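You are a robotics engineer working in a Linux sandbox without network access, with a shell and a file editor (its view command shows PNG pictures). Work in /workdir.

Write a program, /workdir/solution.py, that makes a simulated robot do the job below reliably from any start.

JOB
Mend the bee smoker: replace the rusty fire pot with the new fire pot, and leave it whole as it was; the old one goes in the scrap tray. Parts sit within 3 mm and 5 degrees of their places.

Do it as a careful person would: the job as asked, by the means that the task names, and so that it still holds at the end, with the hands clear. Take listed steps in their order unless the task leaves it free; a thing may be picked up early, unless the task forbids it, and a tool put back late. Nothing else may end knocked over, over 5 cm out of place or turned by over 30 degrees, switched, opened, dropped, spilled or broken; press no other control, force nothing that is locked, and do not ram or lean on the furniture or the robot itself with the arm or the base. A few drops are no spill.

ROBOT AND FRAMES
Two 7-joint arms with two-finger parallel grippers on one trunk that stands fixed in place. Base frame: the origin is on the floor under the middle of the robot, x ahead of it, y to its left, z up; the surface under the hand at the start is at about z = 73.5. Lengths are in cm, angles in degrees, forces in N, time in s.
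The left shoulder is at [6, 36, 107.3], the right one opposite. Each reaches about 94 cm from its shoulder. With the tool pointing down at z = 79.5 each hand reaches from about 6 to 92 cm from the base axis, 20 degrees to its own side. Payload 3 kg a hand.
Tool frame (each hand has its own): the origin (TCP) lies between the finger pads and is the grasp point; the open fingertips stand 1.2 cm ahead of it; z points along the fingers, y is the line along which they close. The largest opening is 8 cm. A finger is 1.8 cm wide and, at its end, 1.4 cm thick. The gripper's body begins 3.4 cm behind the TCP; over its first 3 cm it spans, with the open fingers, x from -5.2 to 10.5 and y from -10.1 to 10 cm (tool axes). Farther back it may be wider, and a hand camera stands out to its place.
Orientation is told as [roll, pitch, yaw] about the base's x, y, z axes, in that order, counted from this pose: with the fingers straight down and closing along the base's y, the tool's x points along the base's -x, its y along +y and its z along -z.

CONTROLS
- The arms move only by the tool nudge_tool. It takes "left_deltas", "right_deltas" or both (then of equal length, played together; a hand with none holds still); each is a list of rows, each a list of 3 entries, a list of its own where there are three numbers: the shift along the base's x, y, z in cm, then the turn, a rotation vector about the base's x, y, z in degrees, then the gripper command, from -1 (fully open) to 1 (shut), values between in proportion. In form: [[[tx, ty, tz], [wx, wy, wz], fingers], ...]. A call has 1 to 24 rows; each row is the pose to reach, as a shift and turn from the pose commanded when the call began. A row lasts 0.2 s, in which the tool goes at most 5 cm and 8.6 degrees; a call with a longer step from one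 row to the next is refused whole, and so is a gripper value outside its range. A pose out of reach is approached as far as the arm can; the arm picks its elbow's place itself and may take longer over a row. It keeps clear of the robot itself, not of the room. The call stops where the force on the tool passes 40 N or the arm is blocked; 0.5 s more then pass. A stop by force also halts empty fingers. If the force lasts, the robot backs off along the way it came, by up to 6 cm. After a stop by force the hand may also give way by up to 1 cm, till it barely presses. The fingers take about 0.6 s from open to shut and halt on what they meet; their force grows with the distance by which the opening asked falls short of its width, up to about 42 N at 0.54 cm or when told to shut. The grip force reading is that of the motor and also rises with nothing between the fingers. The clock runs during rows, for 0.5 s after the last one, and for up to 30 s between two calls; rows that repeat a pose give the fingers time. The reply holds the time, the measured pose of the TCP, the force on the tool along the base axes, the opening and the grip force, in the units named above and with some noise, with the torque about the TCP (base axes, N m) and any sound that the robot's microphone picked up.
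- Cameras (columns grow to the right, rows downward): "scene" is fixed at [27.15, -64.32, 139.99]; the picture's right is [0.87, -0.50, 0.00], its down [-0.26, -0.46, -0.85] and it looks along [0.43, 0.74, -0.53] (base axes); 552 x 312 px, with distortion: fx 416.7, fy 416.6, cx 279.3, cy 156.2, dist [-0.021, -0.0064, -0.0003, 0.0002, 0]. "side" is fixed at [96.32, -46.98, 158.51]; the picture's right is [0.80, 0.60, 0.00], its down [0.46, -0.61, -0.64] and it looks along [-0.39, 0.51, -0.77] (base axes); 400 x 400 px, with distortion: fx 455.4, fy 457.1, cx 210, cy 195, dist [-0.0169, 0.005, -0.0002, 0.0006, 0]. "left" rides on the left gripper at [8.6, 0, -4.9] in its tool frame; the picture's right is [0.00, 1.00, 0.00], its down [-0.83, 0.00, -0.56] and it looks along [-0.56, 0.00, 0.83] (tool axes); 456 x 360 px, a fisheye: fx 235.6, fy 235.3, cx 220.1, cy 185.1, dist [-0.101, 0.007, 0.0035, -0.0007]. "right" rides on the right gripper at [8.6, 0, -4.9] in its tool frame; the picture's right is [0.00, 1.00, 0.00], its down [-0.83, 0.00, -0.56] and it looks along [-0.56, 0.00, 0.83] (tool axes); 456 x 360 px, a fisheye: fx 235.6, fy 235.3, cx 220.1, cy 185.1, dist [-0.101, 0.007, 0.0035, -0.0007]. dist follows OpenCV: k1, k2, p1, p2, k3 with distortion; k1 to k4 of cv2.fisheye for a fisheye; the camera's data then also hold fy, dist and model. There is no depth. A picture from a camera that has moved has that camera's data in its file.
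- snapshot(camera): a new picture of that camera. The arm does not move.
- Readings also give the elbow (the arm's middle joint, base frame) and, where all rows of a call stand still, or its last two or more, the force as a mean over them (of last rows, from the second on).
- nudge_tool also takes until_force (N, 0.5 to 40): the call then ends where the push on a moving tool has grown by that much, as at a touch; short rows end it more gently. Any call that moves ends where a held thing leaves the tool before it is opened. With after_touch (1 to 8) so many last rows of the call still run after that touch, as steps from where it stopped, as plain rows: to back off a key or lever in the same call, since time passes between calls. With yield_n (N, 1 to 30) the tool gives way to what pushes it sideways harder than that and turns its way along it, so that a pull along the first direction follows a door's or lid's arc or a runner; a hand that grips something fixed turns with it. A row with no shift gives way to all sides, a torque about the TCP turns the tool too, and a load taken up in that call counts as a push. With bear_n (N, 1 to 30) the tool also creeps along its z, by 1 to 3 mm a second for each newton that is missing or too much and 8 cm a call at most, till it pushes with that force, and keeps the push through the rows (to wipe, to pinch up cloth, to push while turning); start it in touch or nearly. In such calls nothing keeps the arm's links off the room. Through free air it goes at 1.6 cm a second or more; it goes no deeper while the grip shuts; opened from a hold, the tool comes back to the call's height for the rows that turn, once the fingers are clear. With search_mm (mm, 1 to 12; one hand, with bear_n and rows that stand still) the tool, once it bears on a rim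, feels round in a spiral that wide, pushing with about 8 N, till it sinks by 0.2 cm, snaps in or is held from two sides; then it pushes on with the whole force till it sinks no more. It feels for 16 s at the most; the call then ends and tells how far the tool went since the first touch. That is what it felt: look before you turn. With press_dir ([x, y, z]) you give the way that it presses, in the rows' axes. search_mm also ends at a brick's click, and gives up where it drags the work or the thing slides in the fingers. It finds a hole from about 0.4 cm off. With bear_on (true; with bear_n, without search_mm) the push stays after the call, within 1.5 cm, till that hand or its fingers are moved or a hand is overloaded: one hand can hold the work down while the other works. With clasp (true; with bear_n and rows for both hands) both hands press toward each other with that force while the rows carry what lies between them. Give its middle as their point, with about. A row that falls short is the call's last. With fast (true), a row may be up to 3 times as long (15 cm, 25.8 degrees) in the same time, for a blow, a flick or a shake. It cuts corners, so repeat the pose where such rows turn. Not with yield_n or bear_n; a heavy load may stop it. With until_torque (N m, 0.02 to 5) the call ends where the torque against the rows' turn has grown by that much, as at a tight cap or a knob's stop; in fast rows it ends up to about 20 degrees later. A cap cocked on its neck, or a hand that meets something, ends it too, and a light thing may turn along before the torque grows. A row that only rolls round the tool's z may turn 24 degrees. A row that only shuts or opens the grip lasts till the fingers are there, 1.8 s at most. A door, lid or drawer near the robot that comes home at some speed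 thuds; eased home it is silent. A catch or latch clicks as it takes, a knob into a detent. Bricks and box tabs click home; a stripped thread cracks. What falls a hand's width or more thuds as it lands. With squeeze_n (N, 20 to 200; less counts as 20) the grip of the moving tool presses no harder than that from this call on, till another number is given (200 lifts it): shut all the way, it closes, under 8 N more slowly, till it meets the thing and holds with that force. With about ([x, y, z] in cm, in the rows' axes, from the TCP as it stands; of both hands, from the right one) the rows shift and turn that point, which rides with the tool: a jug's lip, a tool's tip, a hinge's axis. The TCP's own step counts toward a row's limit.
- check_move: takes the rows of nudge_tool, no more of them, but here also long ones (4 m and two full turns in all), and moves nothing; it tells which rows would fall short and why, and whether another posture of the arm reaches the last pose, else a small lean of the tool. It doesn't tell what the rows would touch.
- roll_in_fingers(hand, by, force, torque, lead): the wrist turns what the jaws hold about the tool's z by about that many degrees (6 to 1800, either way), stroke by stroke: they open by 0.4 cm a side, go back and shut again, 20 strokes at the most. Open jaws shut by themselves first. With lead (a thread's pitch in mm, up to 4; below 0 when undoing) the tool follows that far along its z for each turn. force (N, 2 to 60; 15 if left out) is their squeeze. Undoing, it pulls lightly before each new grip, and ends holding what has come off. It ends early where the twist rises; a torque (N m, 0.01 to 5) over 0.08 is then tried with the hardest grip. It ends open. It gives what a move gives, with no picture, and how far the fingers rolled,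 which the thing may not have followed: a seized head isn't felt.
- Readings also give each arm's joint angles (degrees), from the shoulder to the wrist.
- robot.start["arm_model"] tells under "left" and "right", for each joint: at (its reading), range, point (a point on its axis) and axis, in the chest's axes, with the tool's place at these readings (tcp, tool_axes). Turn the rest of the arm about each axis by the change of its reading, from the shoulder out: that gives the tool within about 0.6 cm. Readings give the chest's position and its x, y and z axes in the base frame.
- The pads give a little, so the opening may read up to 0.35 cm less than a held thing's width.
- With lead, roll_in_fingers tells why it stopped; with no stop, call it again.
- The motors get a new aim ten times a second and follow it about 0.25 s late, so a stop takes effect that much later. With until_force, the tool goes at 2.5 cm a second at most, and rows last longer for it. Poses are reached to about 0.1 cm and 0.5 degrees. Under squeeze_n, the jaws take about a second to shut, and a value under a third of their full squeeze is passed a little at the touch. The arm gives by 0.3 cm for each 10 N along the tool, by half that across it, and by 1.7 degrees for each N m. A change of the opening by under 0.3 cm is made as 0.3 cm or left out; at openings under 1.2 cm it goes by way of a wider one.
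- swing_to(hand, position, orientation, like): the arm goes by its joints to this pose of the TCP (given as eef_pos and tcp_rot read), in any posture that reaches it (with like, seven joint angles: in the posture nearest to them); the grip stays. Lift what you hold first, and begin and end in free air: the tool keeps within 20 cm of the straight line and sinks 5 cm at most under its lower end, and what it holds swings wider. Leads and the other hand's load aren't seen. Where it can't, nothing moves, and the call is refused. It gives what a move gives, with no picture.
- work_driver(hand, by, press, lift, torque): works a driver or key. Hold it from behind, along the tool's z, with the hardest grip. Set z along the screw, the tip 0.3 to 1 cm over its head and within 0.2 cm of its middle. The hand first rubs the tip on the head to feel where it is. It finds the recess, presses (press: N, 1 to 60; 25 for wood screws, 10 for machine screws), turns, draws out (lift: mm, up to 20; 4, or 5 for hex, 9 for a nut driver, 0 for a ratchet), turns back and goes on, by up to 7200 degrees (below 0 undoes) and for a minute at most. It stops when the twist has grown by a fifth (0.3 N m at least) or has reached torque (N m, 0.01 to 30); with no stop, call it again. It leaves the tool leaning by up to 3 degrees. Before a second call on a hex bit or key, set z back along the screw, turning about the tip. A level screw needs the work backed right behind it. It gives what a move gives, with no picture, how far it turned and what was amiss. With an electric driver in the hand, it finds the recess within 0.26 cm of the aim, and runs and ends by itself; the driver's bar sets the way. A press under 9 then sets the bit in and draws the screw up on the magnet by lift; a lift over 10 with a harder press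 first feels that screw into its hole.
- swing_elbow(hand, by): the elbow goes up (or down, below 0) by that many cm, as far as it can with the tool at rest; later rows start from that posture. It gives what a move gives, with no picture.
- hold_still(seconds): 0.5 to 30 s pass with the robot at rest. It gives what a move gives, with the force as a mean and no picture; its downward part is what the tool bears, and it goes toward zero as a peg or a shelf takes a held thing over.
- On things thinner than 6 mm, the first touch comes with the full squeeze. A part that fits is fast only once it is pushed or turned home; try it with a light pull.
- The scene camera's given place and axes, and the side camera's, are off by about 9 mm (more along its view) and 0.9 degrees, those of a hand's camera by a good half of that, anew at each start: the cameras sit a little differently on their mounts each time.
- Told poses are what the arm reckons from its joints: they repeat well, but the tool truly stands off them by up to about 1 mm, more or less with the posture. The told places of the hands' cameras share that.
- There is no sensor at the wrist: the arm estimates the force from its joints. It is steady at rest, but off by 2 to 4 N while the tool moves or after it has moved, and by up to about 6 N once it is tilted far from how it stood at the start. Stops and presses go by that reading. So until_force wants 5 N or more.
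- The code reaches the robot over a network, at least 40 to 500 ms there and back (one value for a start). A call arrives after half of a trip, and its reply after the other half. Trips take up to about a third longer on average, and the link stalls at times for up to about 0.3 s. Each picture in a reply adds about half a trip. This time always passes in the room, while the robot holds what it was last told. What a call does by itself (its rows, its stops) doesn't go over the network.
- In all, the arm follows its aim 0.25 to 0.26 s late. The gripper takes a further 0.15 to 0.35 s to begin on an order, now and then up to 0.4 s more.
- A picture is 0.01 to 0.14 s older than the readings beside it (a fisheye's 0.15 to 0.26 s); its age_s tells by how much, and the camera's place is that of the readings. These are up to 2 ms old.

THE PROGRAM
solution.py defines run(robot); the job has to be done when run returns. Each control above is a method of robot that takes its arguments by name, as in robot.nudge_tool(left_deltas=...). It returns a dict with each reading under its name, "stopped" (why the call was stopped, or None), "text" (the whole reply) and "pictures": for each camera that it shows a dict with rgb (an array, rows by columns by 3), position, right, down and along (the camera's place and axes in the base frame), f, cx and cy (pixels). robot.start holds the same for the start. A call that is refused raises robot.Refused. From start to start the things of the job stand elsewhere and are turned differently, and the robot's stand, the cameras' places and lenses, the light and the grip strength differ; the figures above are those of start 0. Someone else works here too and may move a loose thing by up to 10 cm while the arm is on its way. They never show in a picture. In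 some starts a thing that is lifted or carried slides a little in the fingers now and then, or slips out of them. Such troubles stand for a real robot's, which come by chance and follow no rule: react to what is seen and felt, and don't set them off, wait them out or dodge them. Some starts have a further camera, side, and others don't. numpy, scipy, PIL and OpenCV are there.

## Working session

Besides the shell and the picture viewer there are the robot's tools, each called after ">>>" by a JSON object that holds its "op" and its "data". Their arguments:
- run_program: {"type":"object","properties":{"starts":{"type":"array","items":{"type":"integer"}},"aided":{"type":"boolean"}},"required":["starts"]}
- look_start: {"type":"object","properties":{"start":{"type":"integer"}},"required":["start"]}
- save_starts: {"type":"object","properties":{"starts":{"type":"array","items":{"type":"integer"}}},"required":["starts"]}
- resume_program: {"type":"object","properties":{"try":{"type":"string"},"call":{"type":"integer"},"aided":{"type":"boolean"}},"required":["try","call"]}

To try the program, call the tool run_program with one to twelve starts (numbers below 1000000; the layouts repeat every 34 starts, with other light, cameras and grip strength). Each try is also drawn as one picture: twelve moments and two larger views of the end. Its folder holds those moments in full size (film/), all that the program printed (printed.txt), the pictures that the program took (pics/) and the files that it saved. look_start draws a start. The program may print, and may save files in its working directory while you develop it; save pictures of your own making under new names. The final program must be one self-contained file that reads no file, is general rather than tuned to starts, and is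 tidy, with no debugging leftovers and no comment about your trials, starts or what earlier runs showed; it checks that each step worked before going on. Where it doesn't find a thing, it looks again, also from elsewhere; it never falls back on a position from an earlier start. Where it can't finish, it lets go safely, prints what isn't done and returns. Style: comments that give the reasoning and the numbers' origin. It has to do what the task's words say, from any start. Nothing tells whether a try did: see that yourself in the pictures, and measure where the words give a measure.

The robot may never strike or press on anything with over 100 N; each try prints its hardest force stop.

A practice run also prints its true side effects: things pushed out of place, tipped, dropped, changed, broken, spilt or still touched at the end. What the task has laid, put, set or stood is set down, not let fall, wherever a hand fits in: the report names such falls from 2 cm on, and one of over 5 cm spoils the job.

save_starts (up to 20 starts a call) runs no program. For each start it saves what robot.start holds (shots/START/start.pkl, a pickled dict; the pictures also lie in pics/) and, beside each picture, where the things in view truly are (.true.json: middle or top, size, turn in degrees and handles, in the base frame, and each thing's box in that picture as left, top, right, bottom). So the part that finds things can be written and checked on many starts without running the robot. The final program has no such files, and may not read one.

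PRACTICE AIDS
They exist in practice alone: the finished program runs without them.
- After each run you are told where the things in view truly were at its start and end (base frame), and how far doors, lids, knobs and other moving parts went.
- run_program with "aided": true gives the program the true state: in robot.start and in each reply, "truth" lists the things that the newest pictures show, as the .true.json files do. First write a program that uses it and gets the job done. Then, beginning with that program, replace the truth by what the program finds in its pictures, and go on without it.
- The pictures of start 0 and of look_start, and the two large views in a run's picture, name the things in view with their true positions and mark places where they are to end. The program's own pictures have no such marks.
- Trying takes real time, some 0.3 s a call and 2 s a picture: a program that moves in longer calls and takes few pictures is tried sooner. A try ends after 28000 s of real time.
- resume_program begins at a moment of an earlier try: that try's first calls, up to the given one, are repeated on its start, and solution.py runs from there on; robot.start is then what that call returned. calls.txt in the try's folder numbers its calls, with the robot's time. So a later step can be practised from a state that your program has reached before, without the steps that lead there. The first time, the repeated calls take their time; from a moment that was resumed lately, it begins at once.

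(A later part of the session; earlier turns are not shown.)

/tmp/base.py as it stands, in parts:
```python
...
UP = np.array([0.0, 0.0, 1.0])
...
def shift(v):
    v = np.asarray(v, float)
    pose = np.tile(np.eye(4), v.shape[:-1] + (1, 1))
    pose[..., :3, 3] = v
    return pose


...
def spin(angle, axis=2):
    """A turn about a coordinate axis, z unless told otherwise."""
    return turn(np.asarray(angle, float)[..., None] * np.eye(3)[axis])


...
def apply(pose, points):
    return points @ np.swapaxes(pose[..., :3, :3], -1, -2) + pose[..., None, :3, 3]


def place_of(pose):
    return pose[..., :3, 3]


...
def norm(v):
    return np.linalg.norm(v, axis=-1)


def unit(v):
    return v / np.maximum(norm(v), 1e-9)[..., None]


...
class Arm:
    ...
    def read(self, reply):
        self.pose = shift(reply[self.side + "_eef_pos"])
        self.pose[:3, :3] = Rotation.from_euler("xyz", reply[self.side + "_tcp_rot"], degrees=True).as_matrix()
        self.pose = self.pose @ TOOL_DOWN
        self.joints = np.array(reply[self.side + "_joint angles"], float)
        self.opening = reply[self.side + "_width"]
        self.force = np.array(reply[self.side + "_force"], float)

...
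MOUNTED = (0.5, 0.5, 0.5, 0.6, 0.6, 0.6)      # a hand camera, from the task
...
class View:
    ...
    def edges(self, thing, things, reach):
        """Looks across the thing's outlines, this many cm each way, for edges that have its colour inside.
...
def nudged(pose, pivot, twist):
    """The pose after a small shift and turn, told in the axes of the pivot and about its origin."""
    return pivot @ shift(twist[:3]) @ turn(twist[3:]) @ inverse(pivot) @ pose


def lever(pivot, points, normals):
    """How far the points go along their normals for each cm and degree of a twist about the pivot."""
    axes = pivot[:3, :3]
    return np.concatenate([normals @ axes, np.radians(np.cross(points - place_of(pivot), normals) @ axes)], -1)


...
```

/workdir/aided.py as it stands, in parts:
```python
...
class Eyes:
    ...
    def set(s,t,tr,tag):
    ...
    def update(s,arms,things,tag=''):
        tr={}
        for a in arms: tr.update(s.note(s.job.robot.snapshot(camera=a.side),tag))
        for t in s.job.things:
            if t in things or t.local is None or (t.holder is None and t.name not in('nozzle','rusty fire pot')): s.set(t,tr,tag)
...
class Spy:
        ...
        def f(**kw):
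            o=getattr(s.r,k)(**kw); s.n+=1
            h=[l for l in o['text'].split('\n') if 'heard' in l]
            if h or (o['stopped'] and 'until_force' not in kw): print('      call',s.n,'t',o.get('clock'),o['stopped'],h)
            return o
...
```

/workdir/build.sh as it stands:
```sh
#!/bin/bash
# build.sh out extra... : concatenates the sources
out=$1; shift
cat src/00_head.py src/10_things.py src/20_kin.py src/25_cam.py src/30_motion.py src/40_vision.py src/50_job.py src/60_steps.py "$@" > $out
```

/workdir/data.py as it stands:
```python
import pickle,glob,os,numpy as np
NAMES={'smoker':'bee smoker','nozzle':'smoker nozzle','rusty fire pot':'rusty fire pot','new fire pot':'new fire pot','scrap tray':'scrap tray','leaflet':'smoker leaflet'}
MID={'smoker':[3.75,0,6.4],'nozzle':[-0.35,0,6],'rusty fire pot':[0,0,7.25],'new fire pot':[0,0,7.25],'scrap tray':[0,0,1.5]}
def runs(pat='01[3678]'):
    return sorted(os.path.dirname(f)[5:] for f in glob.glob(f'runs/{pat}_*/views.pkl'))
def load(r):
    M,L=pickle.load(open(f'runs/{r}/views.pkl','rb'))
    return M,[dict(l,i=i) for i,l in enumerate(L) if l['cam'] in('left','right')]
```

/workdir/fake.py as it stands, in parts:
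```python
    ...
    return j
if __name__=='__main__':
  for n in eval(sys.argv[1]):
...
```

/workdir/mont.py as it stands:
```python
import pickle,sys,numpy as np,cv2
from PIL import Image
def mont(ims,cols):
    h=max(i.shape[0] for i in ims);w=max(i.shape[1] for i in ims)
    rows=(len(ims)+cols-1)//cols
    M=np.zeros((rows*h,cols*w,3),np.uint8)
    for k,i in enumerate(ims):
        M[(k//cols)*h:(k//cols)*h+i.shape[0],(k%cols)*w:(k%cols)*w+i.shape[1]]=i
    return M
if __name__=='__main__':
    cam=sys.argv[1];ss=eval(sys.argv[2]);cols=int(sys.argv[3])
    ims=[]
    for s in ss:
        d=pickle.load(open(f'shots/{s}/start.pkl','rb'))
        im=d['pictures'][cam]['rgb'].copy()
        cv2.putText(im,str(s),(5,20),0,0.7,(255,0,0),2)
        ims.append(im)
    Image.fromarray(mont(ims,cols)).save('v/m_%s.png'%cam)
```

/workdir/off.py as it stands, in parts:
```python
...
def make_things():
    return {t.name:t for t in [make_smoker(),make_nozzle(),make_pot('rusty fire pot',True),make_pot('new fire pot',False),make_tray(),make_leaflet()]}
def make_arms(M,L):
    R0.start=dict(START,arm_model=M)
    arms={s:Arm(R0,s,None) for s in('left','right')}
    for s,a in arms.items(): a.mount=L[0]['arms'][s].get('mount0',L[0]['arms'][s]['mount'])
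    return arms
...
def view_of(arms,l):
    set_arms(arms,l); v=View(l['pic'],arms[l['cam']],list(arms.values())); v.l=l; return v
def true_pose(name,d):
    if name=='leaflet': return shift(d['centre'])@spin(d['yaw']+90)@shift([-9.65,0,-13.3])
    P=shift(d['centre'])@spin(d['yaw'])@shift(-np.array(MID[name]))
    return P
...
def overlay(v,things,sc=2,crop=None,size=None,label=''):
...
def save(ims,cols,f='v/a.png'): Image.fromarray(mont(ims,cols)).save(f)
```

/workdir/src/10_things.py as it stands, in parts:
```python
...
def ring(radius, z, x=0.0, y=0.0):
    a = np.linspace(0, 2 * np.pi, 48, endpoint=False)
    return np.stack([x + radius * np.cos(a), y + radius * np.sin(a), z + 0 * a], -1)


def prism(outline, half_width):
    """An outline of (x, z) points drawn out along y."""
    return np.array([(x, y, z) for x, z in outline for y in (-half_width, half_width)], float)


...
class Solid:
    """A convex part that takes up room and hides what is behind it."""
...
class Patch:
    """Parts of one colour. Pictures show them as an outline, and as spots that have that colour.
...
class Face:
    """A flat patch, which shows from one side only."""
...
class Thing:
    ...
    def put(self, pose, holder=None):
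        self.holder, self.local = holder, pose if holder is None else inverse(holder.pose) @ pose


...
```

View /workdir/v/a.png

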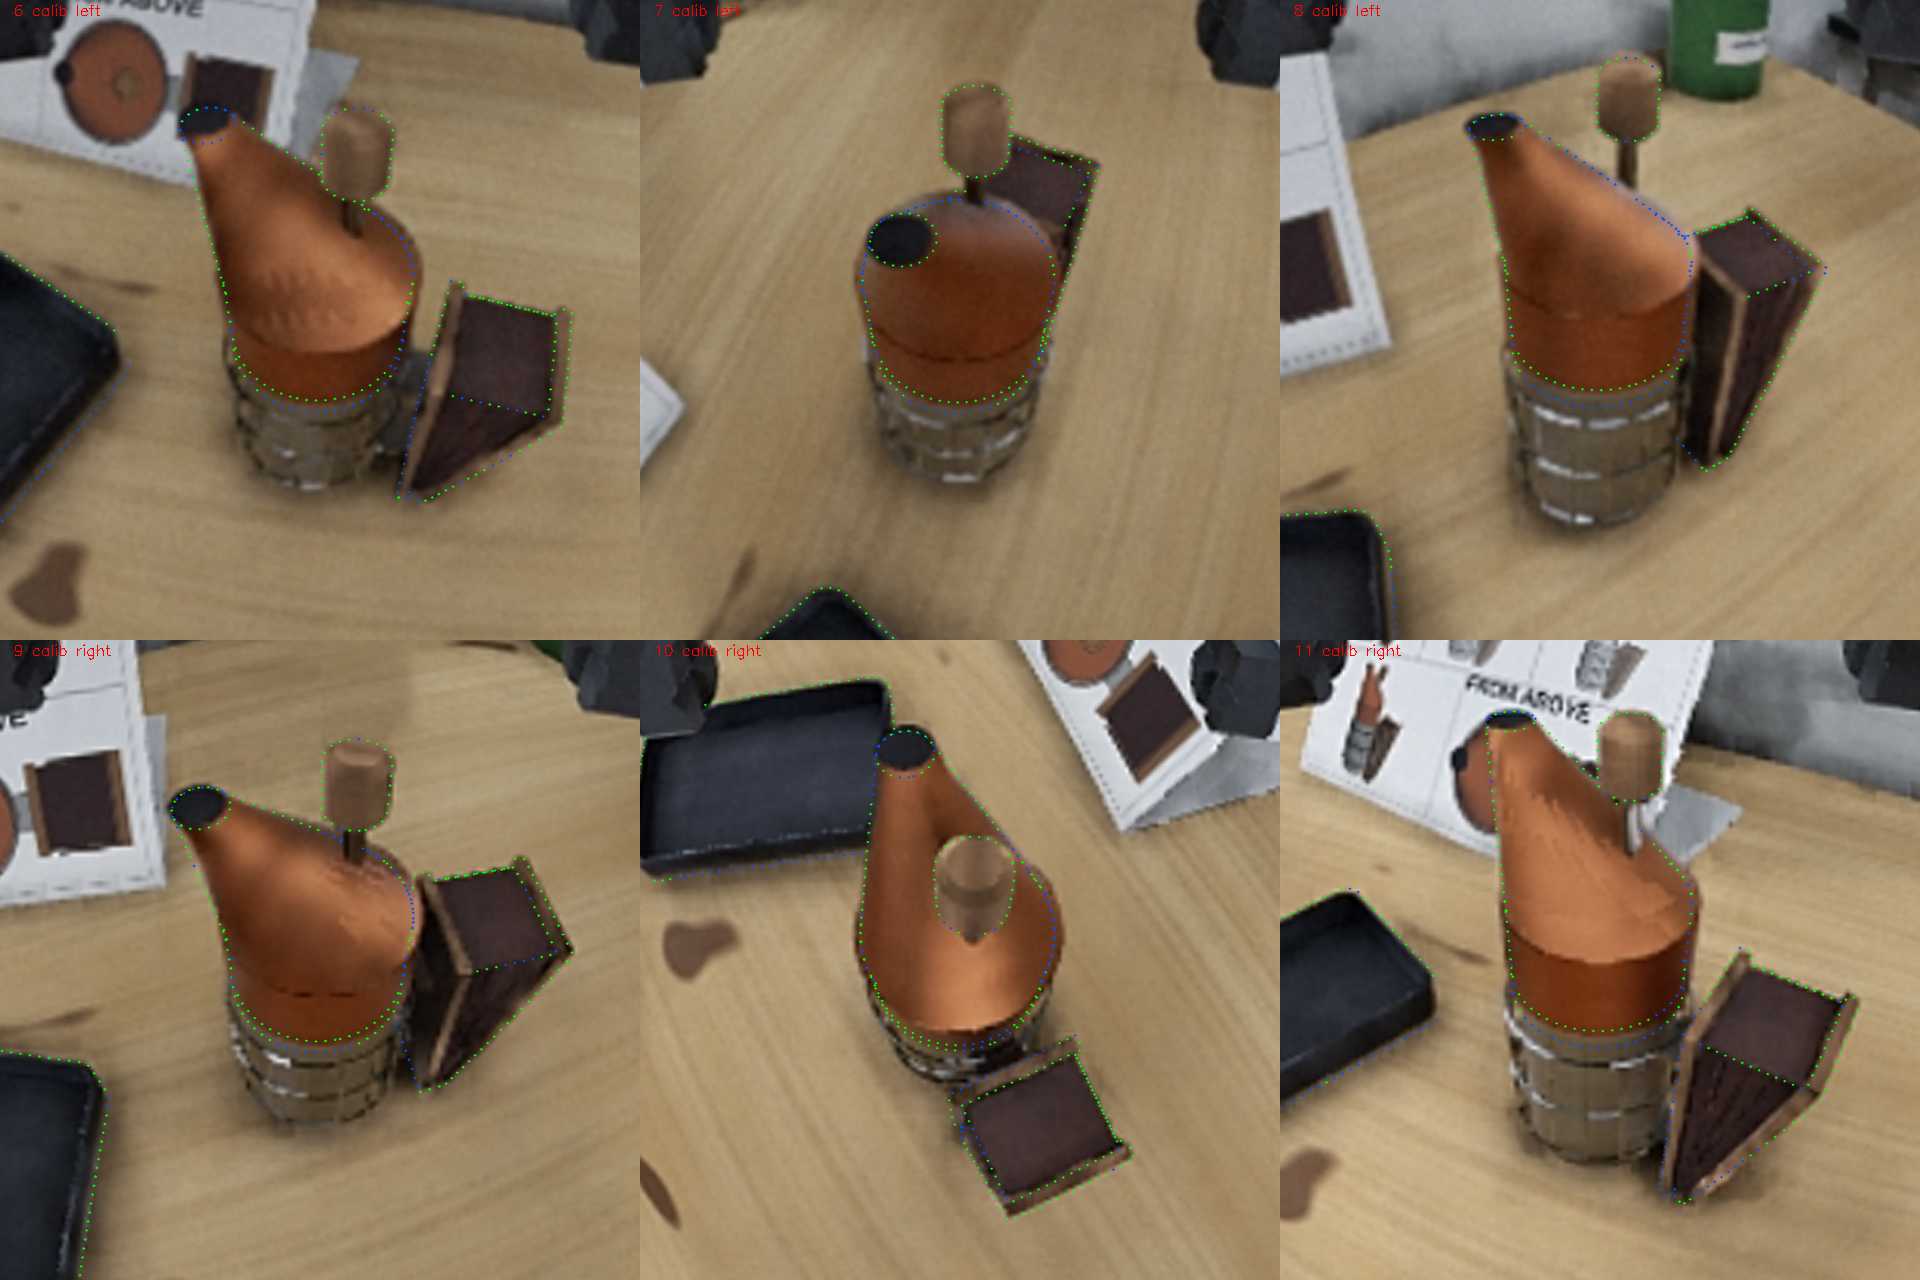

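```bash
cd /workdir && cat > ba.py <<'E'
exec(open('off.py').read())
D=dict(nx=0,nr0=3.95,nr1=3.95,nz0=0,nz1=4,cx=-3.7,cz=10.3,cr=.95,sx=-3.9,sz=10.85,sr=.95,stilt=0,kx=1.25,kr=1.13,kz0=9.3,kz1=12,kc=.3,
 b1x0=5.4,b1x1=6.0,b1z=12.8,b1z0=0.0,bw=2.92,b2x0=6.9,b2z0=0,b2x1=11.3,b2z1=12.3,b2t=.57,lw=2.6,lx0=6.0,lz0=12.4,lx1=10.6,lz1=12.2,fw=2.6,
 ax=0,rimr=3.3,rimz=12.8,neckr=3.55,bandr=3.85,bandz0=10.5,bandz1=11.5,
 tl=9.5,tw=6.5,tl0=9.2,tw0=6.2,tr=1.2,th=3.0,pr=2.95,pm=2.68,ph=14.5,qr=2.95,qm=2.68,qh=14.5)
if os.path.exists('dims.pkl'): D.update(pickle.load(open('dims.pkl','rb')))
exec(open('shapes.py').read())
def build(D):
    T=make_things(); S=shapes(D)
    for n,ps in S.items():
        T[n].patches=[Face(c,k,f) if f is not None else Patch(c,*[Solid(x) for x in k],mirror=c=='grey') for c,k,f in ps]
        if n=='nozzle': T[n].solids=[*T[n].patches[0].solids,T[n].solids[2],*T[n].patches[2].solids]
        if n=='smoker': T[n].solids=[T[n].solids[0],*T[n].patches[3].solids,*T[n].patches[0].solids]
        if 'pot' in n: T[n].solids=list(T[n].patches[0].solids)
    return T
def flat(S): return {n:[x for c,k,f in ps for x in (k if f is None else [k])] for n,ps in S.items()}
REC=[]
_o=outline_of
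def outline_of(corners,eye):
    p,n=_o(corners,eye)
    if len(p):
        d=np.abs((corners[None]-eye)@n[:,:,None])[...,0]   # corners in the tangent plane
        ab=np.argsort(d,1)[:,:2]; A,B=corners[ab[:,0]],corners[ab[:,1]]
        sh=np.clip(((p-A)*(B-A)).sum(-1)/(((B-A)**2).sum(-1)+1e-9),0,1)
        G=DER[id(corners)]; g=G[ab[:,0]]*(1-sh[:,None,None])+G[ab[:,1]]*sh[:,None,None]
        REC.append((p,(g*n[:,:,None]).sum(1)))
    return p,n
keys=list(D); ND=len(keys)
mounts=pickle.load(open('mounts.pkl','rb')) if os.path.exists('mounts.pkl') else {}
def posed(T,l):
    th=[];free=[]
    for n,t in T.items():
        d=l['truth'].get(NAMES[n]); b=l['things'].get(n); t.holder=None
        if n=='leaflet': continue
        if d is not None and d['tilt']==0: t.put(true_pose(n,d)); th.append(t); free.append(t)
        elif b is not None and (d is None or d['tilt']<15) and l['tag'] not in('after','trouble'): t.put(b[0]); th.append(t)
    if T['nozzle'] in th and T['smoker'] in th and l['tag'] in('start','standby','calib','press'): th=[t for t in th if 'rusty' not in t.name]
    return th,[t for t in free if t in th]
if __name__=='__main__':
  for blur in eval(sys.argv[1]):
    T=build(D); F0=flat(shapes(D)); DER={}
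    FD=[flat(shapes(dict(D,**{k:D[k]+1e-3}))) for k in keys]
    for n in F0:
        objs=[x for p in T[n].patches for x in ([p] if isinstance(p,Face) else p.solids)]
        for j,o in enumerate(objs): DER[id(o.corners)]=np.stack([(f[n][j]-F0[n][j])/1e-3 for f in FD],-1)
    H=np.eye(ND)/0.3**2; g=np.zeros(ND); keep=[]; st={}
    for r in runs():
        M,L=load(r); arms=make_arms(M,L); nom={s:a.mount for s,a in arms.items()}
        tw=mounts.get(r,np.zeros(12))
        for k,s in enumerate(('left','right')): arms[s].mount=nudged(nom[s],nom[s],tw[6*k:6*k+6])
        h=np.zeros((ND+12,ND+12)); gg=np.zeros(ND+12); P=1/np.array(MOUNTED*2)**2; h[ND:,ND:]=np.diag(P); gg[ND:]=-P*tw
        for l in L:
            th,free=posed(T,l); v=view_of(arms,l)
            for t in free:
                if norm(place_of(t.pose)-place_of(v.pose))>55: continue
                REC.clear(); f=v.edges(t,th,2.5*blur)
                if f is None: continue
                p,n,s,pl,sg=f; w=np.hypot(blur,1.2/s); vo=sg*np.exp(-.5*(pl/w[:,None])**2); tot=vo.sum(-1)+1e-9; e=(vo*pl).sum(-1)/tot
                wt=tot/(tot+.25)/(2*(w**2+.1**2))
                idx=cKDTree(apply(t.pose,np.concatenate([a for a,b in REC]))).query(p)[1]
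                rows=np.zeros((len(p),ND+12)); rows[:,:ND]=np.concatenate([b for a,b in REC])[idx]
                k=ND+6*(l['cam']=='right'); rows[:,k:k+6]=-lever(v.pose,p,n)
                h+=rows.T@(rows*wt[:,None]); gg+=rows.T@(wt*e)
                for k in set(v.which):
                    m=v.which==k; a=st.setdefault((t.name,int(k)),np.zeros(3)); a+=m.sum(),(tot[m]>.2).sum(),(e[m][tot[m]>.2]**2).sum()
        K=np.linalg.inv(h[ND:,ND:]); H+=h[:ND,:ND]-h[:ND,ND:]@K@h[ND:,:ND]; g+=gg[:ND]-h[:ND,ND:]@K@gg[ND:]
        keep.append((r,tw,K,h[ND:,:ND],gg[ND:]))
    H[np.diag_indices(ND)]+=[1e7*(k in FIX) for k in keys]
    dd=np.linalg.solve(H,g)*1.3
    for r,tw,K,hb,gb in keep: mounts[r]=tw+1.3*K@(gb-hb@dd/1.3)
    for k,x in zip(keys,dd): D[k]=float(D[k]+x)
    print('blur',blur,{k:round(D[k],2) for k in keys}); print({k:(round(a[1]/a[0],2),round(np.sqrt(a[2]/a[1]),3)) for k,a in st.items()})
    print('mount mean',np.mean([m for m in mounts.values()],0),'sd',np.std([m for m in mounts.values()],0),flush=True)
  pickle.dump(D,open('dims.pkl','wb')); pickle.dump(mounts,open('mounts.pkl','wb'))
E
cat > shapes.py <<'E'
FIX=['nz0','rimz','th','ph','qh','b1z0','b2z0']
def shapes(D):
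    globals().update({'_'+k:v for k,v in D.items()}); cat=lambda *a:np.concatenate(a)
    disc=apply(shift([_sx,0,_sz])@spin(_stilt*57.3,axis=1),ring(_sr,0))
    u=unit(np.array([_b2z1-_b2z0,-(_b2x1-_b2x0)]))*_b2t
    return {'nozzle':[('copper',[cat(ring(_nr0,_nz0,_nx),ring(_nr1,_nz1,_nx)),cat(ring(_nr1,_nz1,_nx),ring(_cr,_cz,_cx))],None),('black',disc,UP),
       (None,[cat(*[ring(r,z,_kx) for r,z in((_kr-_kc,_kz0),(_kr,_kz0+_kc),(_kr,_kz1-_kc),(_kr-_kc,_kz1))])],None)],
     'smoker':[('dark',[prism([(_b1x0,_b1z0),(_b1x1,_b1z0),(_b1x1,_b1z),(_b1x0,_b1z)],_bw),prism([(_b2x0,_b2z0),(_b2x0-u[0],_b2z0-u[1]),(_b2x1,_b2z1),(_b2x1-u[0],_b2z1-u[1])],_bw),
         prism([(6.0,.5),(6.4,.5),(_lx1,_lz1),(_lx0,_lz0)],_lw)],None),('leather',prism([(_lx1,_lz1),(_lx0,_lz0)],_fw),UP),('dark',ring(_rimr,_rimz,_ax),UP),
         (None,[cat(ring(_neckr,_bandz1,_ax),ring(_neckr,_rimz,_ax)),cat(ring(_bandr,_bandz0,_ax),ring(_bandr,_bandz1,_ax))],None)],
     'scrap tray':[('black',[cat(*[ring(_tr,z,sx*(a-_tr),sy*(b-_tr))[::4] for a,b,z in((_tl,_tw,_th),(_tl0,_tw0,0)) for sx in(-1,1) for sy in(-1,1)])],None)],
     'new fire pot':[('grey',[cat(ring(_pr,0),ring(_pr,_ph))],None),('hollow',ring(_pm,_ph),UP)],
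     'rusty fire pot':[('rust',[cat(ring(_qr,0),ring(_qr,_qh))],None),('hollow',ring(_qm,_qh),UP)]}
E
rm -f dims.pkl mounts.pkl; export OMP_NUM_THREADS=1 OPENBLAS_NUM_THREADS=1; time python ba.py "[.6,.4,.3,.2,.15,.12,.1,.1,.08,.08]" | tail -12
```

```text
blur 0.1 {'nx': 0.16, 'nr0': 4.08, 'nr1': 4.06, 'nz0': -0.0, 'nz1': 3.91, 'cx': -3.47, 'cz': 10.03, 'cr': 0.94, 'sx': -3.98, 'sz': 10.81, 'sr': 0.93, 'stilt': -0.01, 'kx': 1.33, 'kr': 1.14, 'kz0': 9.01, 'kz1': 12.04, 'kc': 0.4, 'b1x0': 6.11, 'b1x1': 6.14, 'b1z': 12.74, 'b1z0': -0.0, 'bw': 2.88, 'b2x0': 7.66, 'b2z0': -0.0, 'b2x1': 10.81, 'b2z1': 12.73, 'b2t': 0.08, 'lw': 2.58, 'lx0': 6.31, 'lz0': 12.39, 'lx1': 10.53, 'lz1': 12.33, 'fw': 2.59, 'ax': 0.15, 'rimr': 3.48, 'rimz': 12.8, 'neckr': 3.33, 'bandr': 4.15, 'bandz0': 9.68, 'bandz1': 10.78, 'tl': 9.39, 'tw': 6.37, 'tl0': 8.6, 'tw0': 5.97, 'tr': 1.33, 'th': 3.0, 'pr': 2.89, 'pm': 2.59, 'ph': 14.5, 'qr': 2.93, 'qm': 2.65, 'qh': 14.5}
{('nozzle', 0): (np.float64(0.74), np.float64(0.093)), ('nozzle', 1): (np.float64(0.85), np.float64(0.051)), ('nozzle', 2): (np.float64(0.89), np.float64(0.053)), ('new fire pot', 0): (np.float64(0.78), np.float64(0.083)), ('new fire pot', 1): (np.float64(0.94), np.float64(0.077)), ('scrap tray', 0): (np.float64(0.93), np.float64(0.109)), ('smoker', 0): (np.float64(0.66), np.float64(0.119)), ('smoker', 1): (np.float64(0.76), np.float64(0.096)), ('smoker', 3): (np.float64(0.88), np.float64(0.062)), ('smoker', 2): (np.float64(0.79), np.float64(0.127)), ('rusty fire pot', 0): (np.float64(0.87), np.float64(0.081)), ('rusty fire pot', 1): (np.float64(0.9), np.float64(0.093))}
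mount mean [ 0.02 -0.08 -0.22 -0.09  0.26  0.01 -0.14 -0.11 -0.01 -0.24  0.16 -0.01] sd [0.26 0.26 0.7  0.29 0.35 0.31 0.31 0.36 0.75 0.3  0.3  0.26]
blur 0.1 {'nx': 0.16, 'nr0': 4.08, 'nr1': 4.06, 'nz0': -0.0, 'nz1': 3.91, 'cx': -3.47, 'cz': 10.04, 'cr': 0.93, 'sx': -3.98, 'sz': 10.81, 'sr': 0.93, 'stilt': -0.01, 'kx': 1.32, 'kr': 1.14, 'kz0': 9.01, 'kz1': 12.04, 'kc': 0.4, 'b1x0': 6.13, 'b1x1': 6.13, 'b1z': 12.75, 'b1z0': -0.0, 'bw': 2.89, 'b2x0': 7.66, 'b2z0': -0.0, 'b2x1': 10.76, 'b2z1': 12.77, 'b2t': -0.0, 'lw': 2.58, 'lx0': 6.31, 'lz0': 12.39, 'lx1': 10.51, 'lz1': 12.34, 'fw': 2.59, 'ax': 0.16, 'rimr': 3.48, 'rimz': 12.8, 'neckr': 3.32, 'bandr': 4.17, 'bandz0': 9.69, 'bandz1': 10.8, 'tl': 9.39, 'tw': 6.36, 'tl0': 8.78, 'tw0': 6.2, 'tr': 1.32, 'th': 3.0, 'pr': 2.9, 'pm': 2.59, 'ph': 14.5, 'qr': 2.93, 'qm': 2.65, 'qh': 14.5}
{('nozzle', 0): (np.float64(0.74), np.float64(0.092)), ('nozzle', 1): (np.float64(0.85), np.float64(0.051)), ('nozzle', 2): (np.float64(0.89), np.float64(0.053)), ('new fire pot', 0): (np.float64(0.78), np.float64(0.082)), ('new fire pot', 1): (np.float64(0.94), np.float64(0.076)), ('scrap tray', 0): (np.float64(0.93), np.float64(0.106)), ('smoker', 0): (np.float64(0.65), np.float64(0.114)), ('smoker', 1): (np.float64(0.76), np.float64(0.095)), ('smoker', 3): (np.float64(0.89), np.float64(0.06)), ('smoker', 2): (np.float64(0.78), np.float64(0.128)), ('rusty fire pot', 0): (np.float64(0.87), np.float64(0.081)), ('rusty fire pot', 1): (np.float64(0.9), np.float64(0.091))}
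mount mean [ 0.02 -0.08 -0.22 -0.1   0.26  0.01 -0.14 -0.11 -0.01 -0.25  0.16 -0.01] sd [0.26 0.26 0.7  0.29 0.35 0.31 0.32 0.36 0.75 0.31 0.3  0.26]
blur 0.08 {'nx': 0.16, 'nr0': 4.09, 'nr1': 4.06, 'nz0': -0.0, 'nz1': 3.91, 'cx': -3.48, 'cz': 10.06, 'cr': 0.93, 'sx': -3.98, 'sz': 10.8, 'sr': 0.93, 'stilt': -0.01, 'kx': 1.32, 'kr': 1.14, 'kz0': 9.0, 'kz1': 12.04, 'kc': 0.4, 'b1x0': 6.12, 'b1x1': 6.15, 'b1z': 12.76, 'b1z0': -0.0, 'bw': 2.89, 'b2x0': 7.7, 'b2z0': -0.0, 'b2x1': 10.78, 'b2z1': 12.78, 'b2t': 0.05, 'lw': 2.58, 'lx0': 6.31, 'lz0': 12.38, 'lx1': 10.51, 'lz1': 12.34, 'fw': 2.59, 'ax': 0.16, 'rimr': 3.48, 'rimz': 12.8, 'neckr': 3.31, 'bandr': 4.19, 'bandz0': 9.69, 'bandz1': 10.82, 'tl': 9.38, 'tw': 6.34, 'tl0': 9.15, 'tw0': 6.07, 'tr': 1.29, 'th': 3.0, 'pr': 2.9, 'pm': 2.59, 'ph': 14.5, 'qr': 2.93, 'qm': 2.65, 'qh': 14.5}
{('nozzle', 0): (np.float64(0.73), np.float64(0.089)), ('nozzle', 1): (np.float64(0.84), np.float64(0.05)), ('nozzle', 2): (np.float64(0.87), np.float64(0.051)), ('new fire pot', 0): (np.float64(0.76), np.float64(0.081)), ('new fire pot', 1): (np.float64(0.94), np.float64(0.076)), ('scrap tray', 0): (np.float64(0.89), np.float64(0.104)), ('smoker', 0): (np.float64(0.64), np.float64(0.109)), ('smoker', 1): (np.float64(0.75), np.float64(0.091)), ('smoker', 3): (np.float64(0.87), np.float64(0.057)), ('smoker', 2): (np.float64(0.75), np.float64(0.122)), ('rusty fire pot', 0): (np.float64(0.87), np.float64(0.08)), ('rusty fire pot', 1): (np.float64(0.89), np.float64(0.087))}
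mount mean [ 0.02 -0.08 -0.22 -0.1   0.26  0.   -0.14 -0.11 -0.01 -0.26  0.16 -0.01] sd [0.26 0.26 0.7  0.29 0.35 0.31 0.32 0.36 0.75 0.31 0.3  0.27]
blur 0.08 {'nx': 0.16, 'nr0': 4.09, 'nr1': 4.06, 'nz0': -0.0, 'nz1': 3.91, 'cx': -3.48, 'cz': 10.07, 'cr': 0.92, 'sx': -3.98, 'sz': 10.8, 'sr': 0.93, 'stilt': -0.01, 'kx': 1.32, 'kr': 1.14, 'kz0': 9.0, 'kz1': 12.04, 'kc': 0.4, 'b1x0': 6.15, 'b1x1': 6.13, 'b1z': 12.76, 'b1z0': -0.0, 'bw': 2.89, 'b2x0': 7.67, 'b2z0': -0.0, 'b2x1': 10.74, 'b2z1': 12.78, 'b2t': -0.03, 'lw': 2.58, 'lx0': 6.32, 'lz0': 12.38, 'lx1': 10.5, 'lz1': 12.34, 'fw': 2.59, 'ax': 0.17, 'rimr': 3.48, 'rimz': 12.8, 'neckr': 3.31, 'bandr': 4.2, 'bandz0': 9.7, 'bandz1': 10.84, 'tl': 9.36, 'tw': 6.35, 'tl0': 9.3, 'tw0': 6.21, 'tr': 1.29, 'th': 3.0, 'pr': 2.9, 'pm': 2.59, 'ph': 14.5, 'qr': 2.93, 'qm': 2.65, 'qh': 14.5}
{('nozzle', 0): (np.float64(0.73), np.float64(0.089)), ('nozzle', 1): (np.float64(0.85), np.float64(0.05)), ('nozzle', 2): (np.float64(0.87), np.float64(0.051)), ('new fire pot', 0): (np.float64(0.76), np.float64(0.08)), ('new fire pot', 1): (np.float64(0.94), np.float64(0.075)), ('scrap tray', 0): (np.float64(0.91), np.float64(0.099)), ('smoker', 0): (np.float64(0.64), np.float64(0.11)), ('smoker', 1): (np.float64(0.75), np.float64(0.092)), ('smoker', 3): (np.float64(0.87), np.float64(0.057)), ('smoker', 2): (np.float64(0.75), np.float64(0.123)), ('rusty fire pot', 0): (np.float64(0.87), np.float64(0.079)), ('rusty fire pot', 1): (np.float64(0.89), np.float64(0.086))}
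mount mean [ 0.02 -0.08 -0.21 -0.1   0.26  0.01 -0.14 -0.11 -0.01 -0.25  0.15 -0.01] sd [0.26 0.26 0.7  0.28 0.35 0.3  0.32 0.36 0.75 0.31 0.3  0.27]
real	2m40.392s
user	2m36.613s
sys	0m2.622s
```

```bash
cd /workdir && cat > v2.py <<'E'
import sys
ARGS=sys.argv[1:]
__name__='x'
exec(open('ba.py').read())
outline_of=_o
name,half,px,cols=ARGS[0],float(ARGS[1]),int(ARGS[2]),int(ARGS[3])
T=build(D); ims=[]
for a in ARGS[4:]:
    r,ii=a.split(':'); M,L=load(r); arms=make_arms(M,L)
    for k,s in enumerate(('left','right')): arms[s].mount=nudged(arms[s].mount,arms[s].mount,mounts[r][6*k:6*k+6])
    for l in L:
        if l['i'] in eval('['+ii+']'):
            th,free=posed(T,l); v=view_of(arms,l)
            ims.append(overlay(v,th,5,(apply(T[name].pose,np.array([[2.5,0,11.5] if name=='smoker' else [0,0,7]]))[0],half),px,r))
save(ims,cols)
E
python v2.py smoker 9.5 640 3 018_start12:22,26,31 018_start13:22,31 018_start16:22,27,31 018_start20:31
```

```text
(no output)
```

View /workdir/v/a.png

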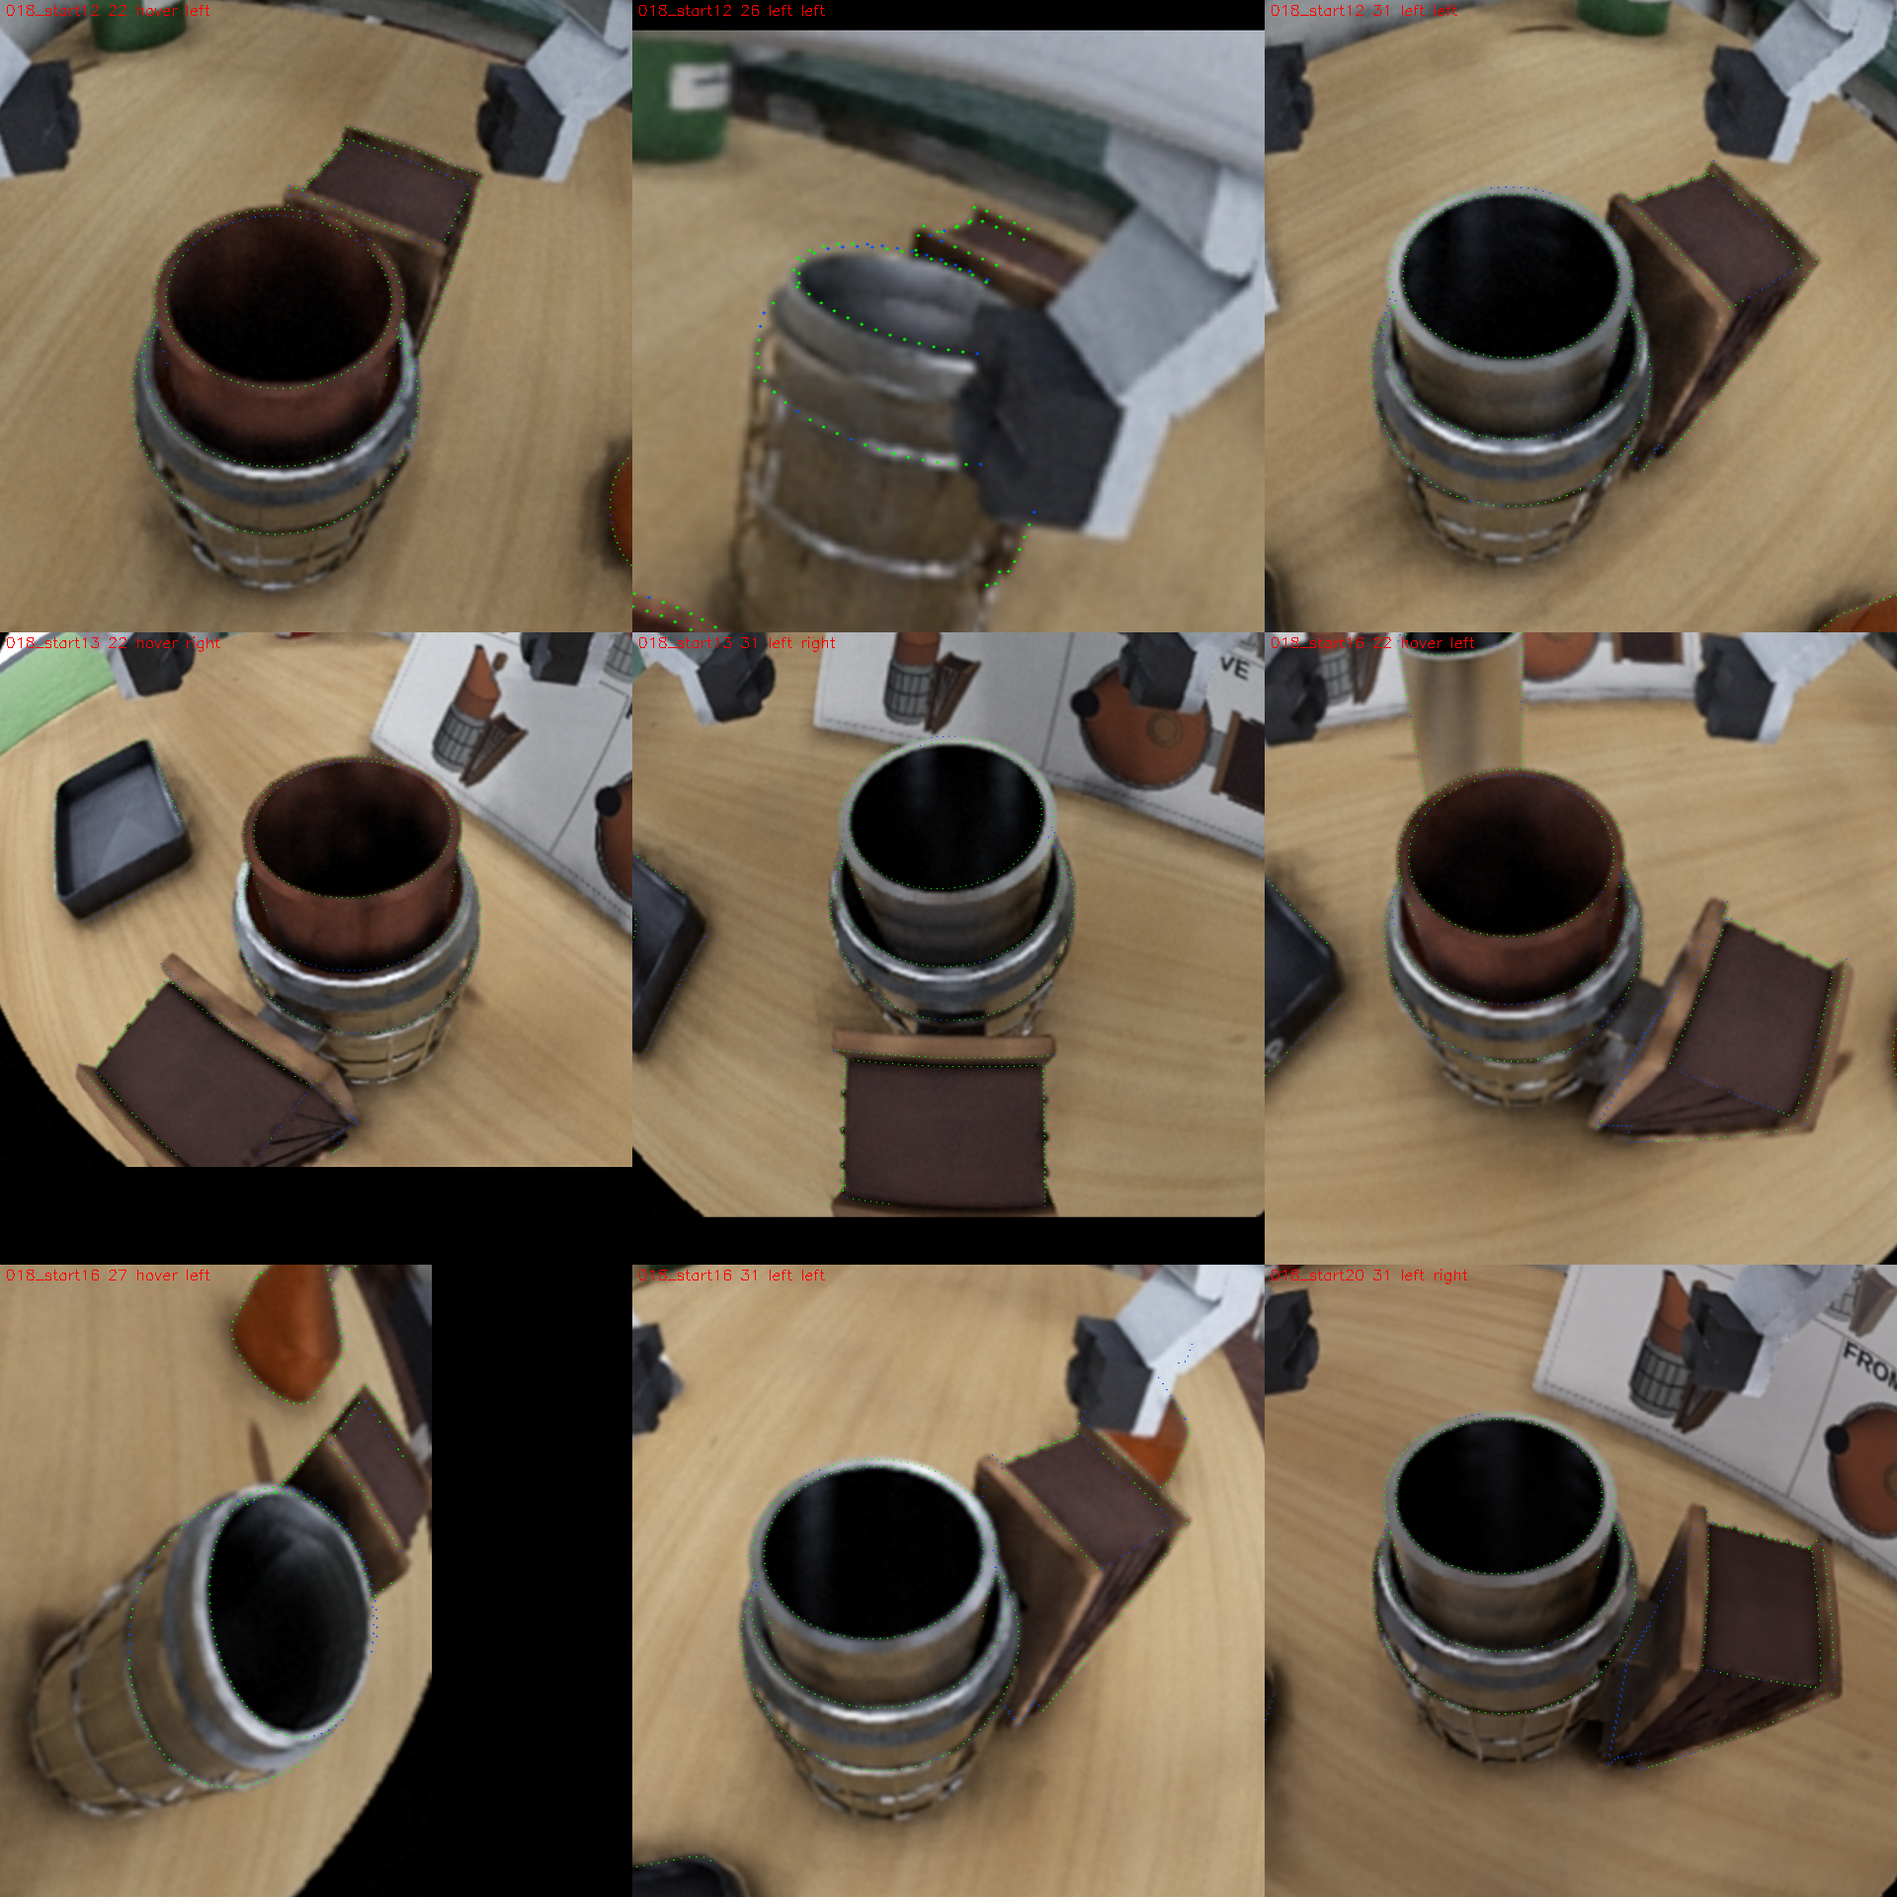

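```bash
cd /workdir && sed -i "s/'smoker':\[3.75,0,6.4\],'nozzle':\[-0.35,0,6\]/'smoker':[3.59,0,6.4],'nozzle':[-0.51,0,6]/" data.py aided.py && python - <<'E'
import pickle
D=pickle.load(open('dims.pkl','rb'))
for k in 'nx cx sx kx lx0 lx1 ax'.split(): D[k]-=0.16
D.update(b1x0=5.35,b1x1=5.95,b2x0=7.0,b2x1=11.2,b2z1=12.4,b2t=.6,rimr=3.35,rimz=12.7,neckr=3.6,neckz=12.8,bandr=3.9,bandz1=11.8,hr=4.2,h1=9.6,h2=5.7,h3=1.8,wx0=6.0,wx1=10.4,wz0=12.4,wz1=12.3,wx2=6.4)
D.pop('bandz0')
pickle.dump(D,open('dims.pkl','wb'))
s=open('shapes.py').read()
a=s.index("     'smoker':"); b=s.index("     'scrap tray'")
s=s[:a]+"""     'smoker':[(None,[prism([(_b1x0,_b1z0),(_b1x1,_b1z0),(_b1x1,_b1z),(_b1x0,_b1z)],_bw)],None),(None,[prism([(_b2x0,_b2z0),(_b2x0-u[0],_b2z0-u[1]),(_b2x1,_b2z1),(_b2x1-u[0],_b2z1-u[1])],_bw)],None),
         ('dark',[prism([(_wx0,.5),(_wx2,.5),(_wx1,_wz1),(_wx0,_wz0)],_lw)],None),(None,[cat(ring(_neckr,_neckz,_ax),ring(_bandr,_bandz1,_ax))],None),
         ('leather',prism([(_lx1,_lz1),(_lx0,_lz0)],_fw),UP),('dark',ring(_rimr,_rimz,_ax),UP),*[(None,ring(_hr,z,_ax),UP) for z in(_h1,_h2,_h3)]],
"""+s[b:]
s=s.replace("'rimz',","")
open('shapes.py','w').write(s)
s=open('ba.py').read()
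s=s.replace("[T[n].solids[0],*T[n].patches[3].solids,*T[n].patches[0].solids]","[T[n].solids[0]]+[p.solids[0] for p in T[n].patches[:4]]")
s=s.replace("print({k:(round(a[1]/a[0],2),round(np.sqrt(a[2]/a[1]),3))","print({k:(round(float(a[1]/a[0]),2),round(float(np.sqrt(a[2]/a[1])),3))")
s=s.replace("D.update(pickle.load(open('dims.pkl','rb')))","D=pickle.load(open('dims.pkl','rb'))")
open('ba.py','w').write(s)
E
export OMP_NUM_THREADS=1 OPENBLAS_NUM_THREADS=1; time python ba.py "[.2,.15,.12,.1,.1,.08,.08,.08]" | tail -6;  python v2.py smoker 9.5 640 3 018_start12:22,26,31 018_start13:22,31 018_start16:22,27,31 018_start20:31
```

```text
blur 0.08 {'nx': -0.0, 'nr0': 4.09, 'nr1': 4.06, 'nz0': -0.0, 'nz1': 3.9, 'cx': -3.65, 'cz': 10.07, 'cr': 0.92, 'sx': -4.14, 'sz': 10.79, 'sr': 0.93, 'stilt': -0.01, 'kx': 1.16, 'kr': 1.14, 'kz0': 8.99, 'kz1': 12.02, 'kc': 0.4, 'b1x0': 5.38, 'b1x1': 6.02, 'b1z': 12.72, 'b1z0': -0.0, 'bw': 2.8, 'b2x0': 7.39, 'b2z0': -0.0, 'b2x1': 11.17, 'b2z1': 12.44, 'b2t': 0.71, 'lw': 2.76, 'lx0': 6.06, 'lz0': 12.29, 'lx1': 10.38, 'lz1': 12.3, 'fw': 2.6, 'ax': 0.04, 'rimr': 3.42, 'rimz': 12.39, 'neckr': 3.38, 'bandr': 4.11, 'bandz1': 11.47, 'tl': 9.36, 'tw': 6.33, 'tl0': 9.38, 'tw0': 6.1, 'tr': 1.28, 'th': 3.0, 'pr': 2.9, 'pm': 2.59, 'ph': 14.5, 'qr': 2.93, 'qm': 2.65, 'qh': 14.5, 'neckz': 12.56, 'hr': 4.28, 'h1': 9.75, 'h2': 5.88, 'h3': 1.87, 'wx0': 5.89, 'wx1': 10.64, 'wz0': 11.77, 'wz1': 12.64, 'wx2': 7.8}
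{('nozzle', 0): (0.73, 0.089), ('nozzle', 1): (0.84, 0.05), ('nozzle', 2): (0.87, 0.051), ('new fire pot', 0): (0.76, 0.08), ('new fire pot', 1): (0.94, 0.074), ('scrap tray', 0): (0.84, 0.112), ('smoker', 0): (0.85, 0.063), ('smoker', 1): (0.9, 0.07), ('smoker', 2): (0.75, 0.128), ('smoker', 3): (0.9, 0.06), ('smoker', 4): (0.74, 0.084), ('smoker', 6): (0.89, 0.051), ('smoker', 7): (0.83, 0.057), ('smoker', 8): (0.79, 0.072), ('smoker', 5): (0.91, 0.084), ('rusty fire pot', 0): (0.87, 0.081), ('rusty fire pot', 1): (0.9, 0.082)}
mount mean [ 0.01 -0.09 -0.2  -0.09  0.28  0.   -0.13 -0.11  0.   -0.24  0.15 -0.01] sd [0.26 0.26 0.7  0.29 0.35 0.3  0.31 0.36 0.76 0.3  0.31 0.27]
blur 0.08 {'nx': -0.0, 'nr0': 4.09, 'nr1': 4.06, 'nz0': -0.0, 'nz1': 3.9, 'cx': -3.65, 'cz': 10.08, 'cr': 0.91, 'sx': -4.14, 'sz': 10.79, 'sr': 0.93, 'stilt': -0.01, 'kx': 1.16, 'kr': 1.14, 'kz0': 8.99, 'kz1': 12.02, 'kc': 0.4, 'b1x0': 5.38, 'b1x1': 6.02, 'b1z': 12.72, 'b1z0': -0.0, 'bw': 2.8, 'b2x0': 7.39, 'b2z0': -0.0, 'b2x1': 11.17, 'b2z1': 12.44, 'b2t': 0.71, 'lw': 2.76, 'lx0': 6.06, 'lz0': 12.29, 'lx1': 10.38, 'lz1': 12.3, 'fw': 2.6, 'ax': 0.04, 'rimr': 3.42, 'rimz': 12.39, 'neckr': 3.37, 'bandr': 4.12, 'bandz1': 11.48, 'tl': 9.36, 'tw': 6.34, 'tl0': 9.16, 'tw0': 6.24, 'tr': 1.3, 'th': 3.0, 'pr': 2.9, 'pm': 2.59, 'ph': 14.5, 'qr': 2.93, 'qm': 2.65, 'qh': 14.5, 'neckz': 12.56, 'hr': 4.28, 'h1': 9.76, 'h2': 5.88, 'h3': 1.88, 'wx0': 5.89, 'wx1': 10.64, 'wz0': 11.76, 'wz1': 12.64, 'wx2': 7.8}
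{('nozzle', 0): (0.73, 0.089), ('nozzle', 1): (0.84, 0.05), ('nozzle', 2): (0.87, 0.051), ('new fire pot', 0): (0.76, 0.08), ('new fire pot', 1): (0.94, 0.074), ('scrap tray', 0): (0.83, 0.115), ('smoker', 0): (0.85, 0.062), ('smoker', 1): (0.9, 0.07), ('smoker', 2): (0.75, 0.128), ('smoker', 3): (0.9, 0.06), ('smoker', 4): (0.74, 0.084), ('smoker', 6): (0.89, 0.051), ('smoker', 7): (0.83, 0.058), ('smoker', 8): (0.79, 0.072), ('smoker', 5): (0.91, 0.085), ('rusty fire pot', 0): (0.87, 0.081), ('rusty fire pot', 1): (0.9, 0.081)}
mount mean [ 0.01 -0.09 -0.2  -0.09  0.28  0.   -0.14 -0.11  0.   -0.23  0.15 -0.01] sd [0.26 0.26 0.7  0.29 0.35 0.3  0.31 0.36 0.76 0.3  0.31 0.27]
real	2m0.929s
user	1m58.771s
sys	0m1.652s
```

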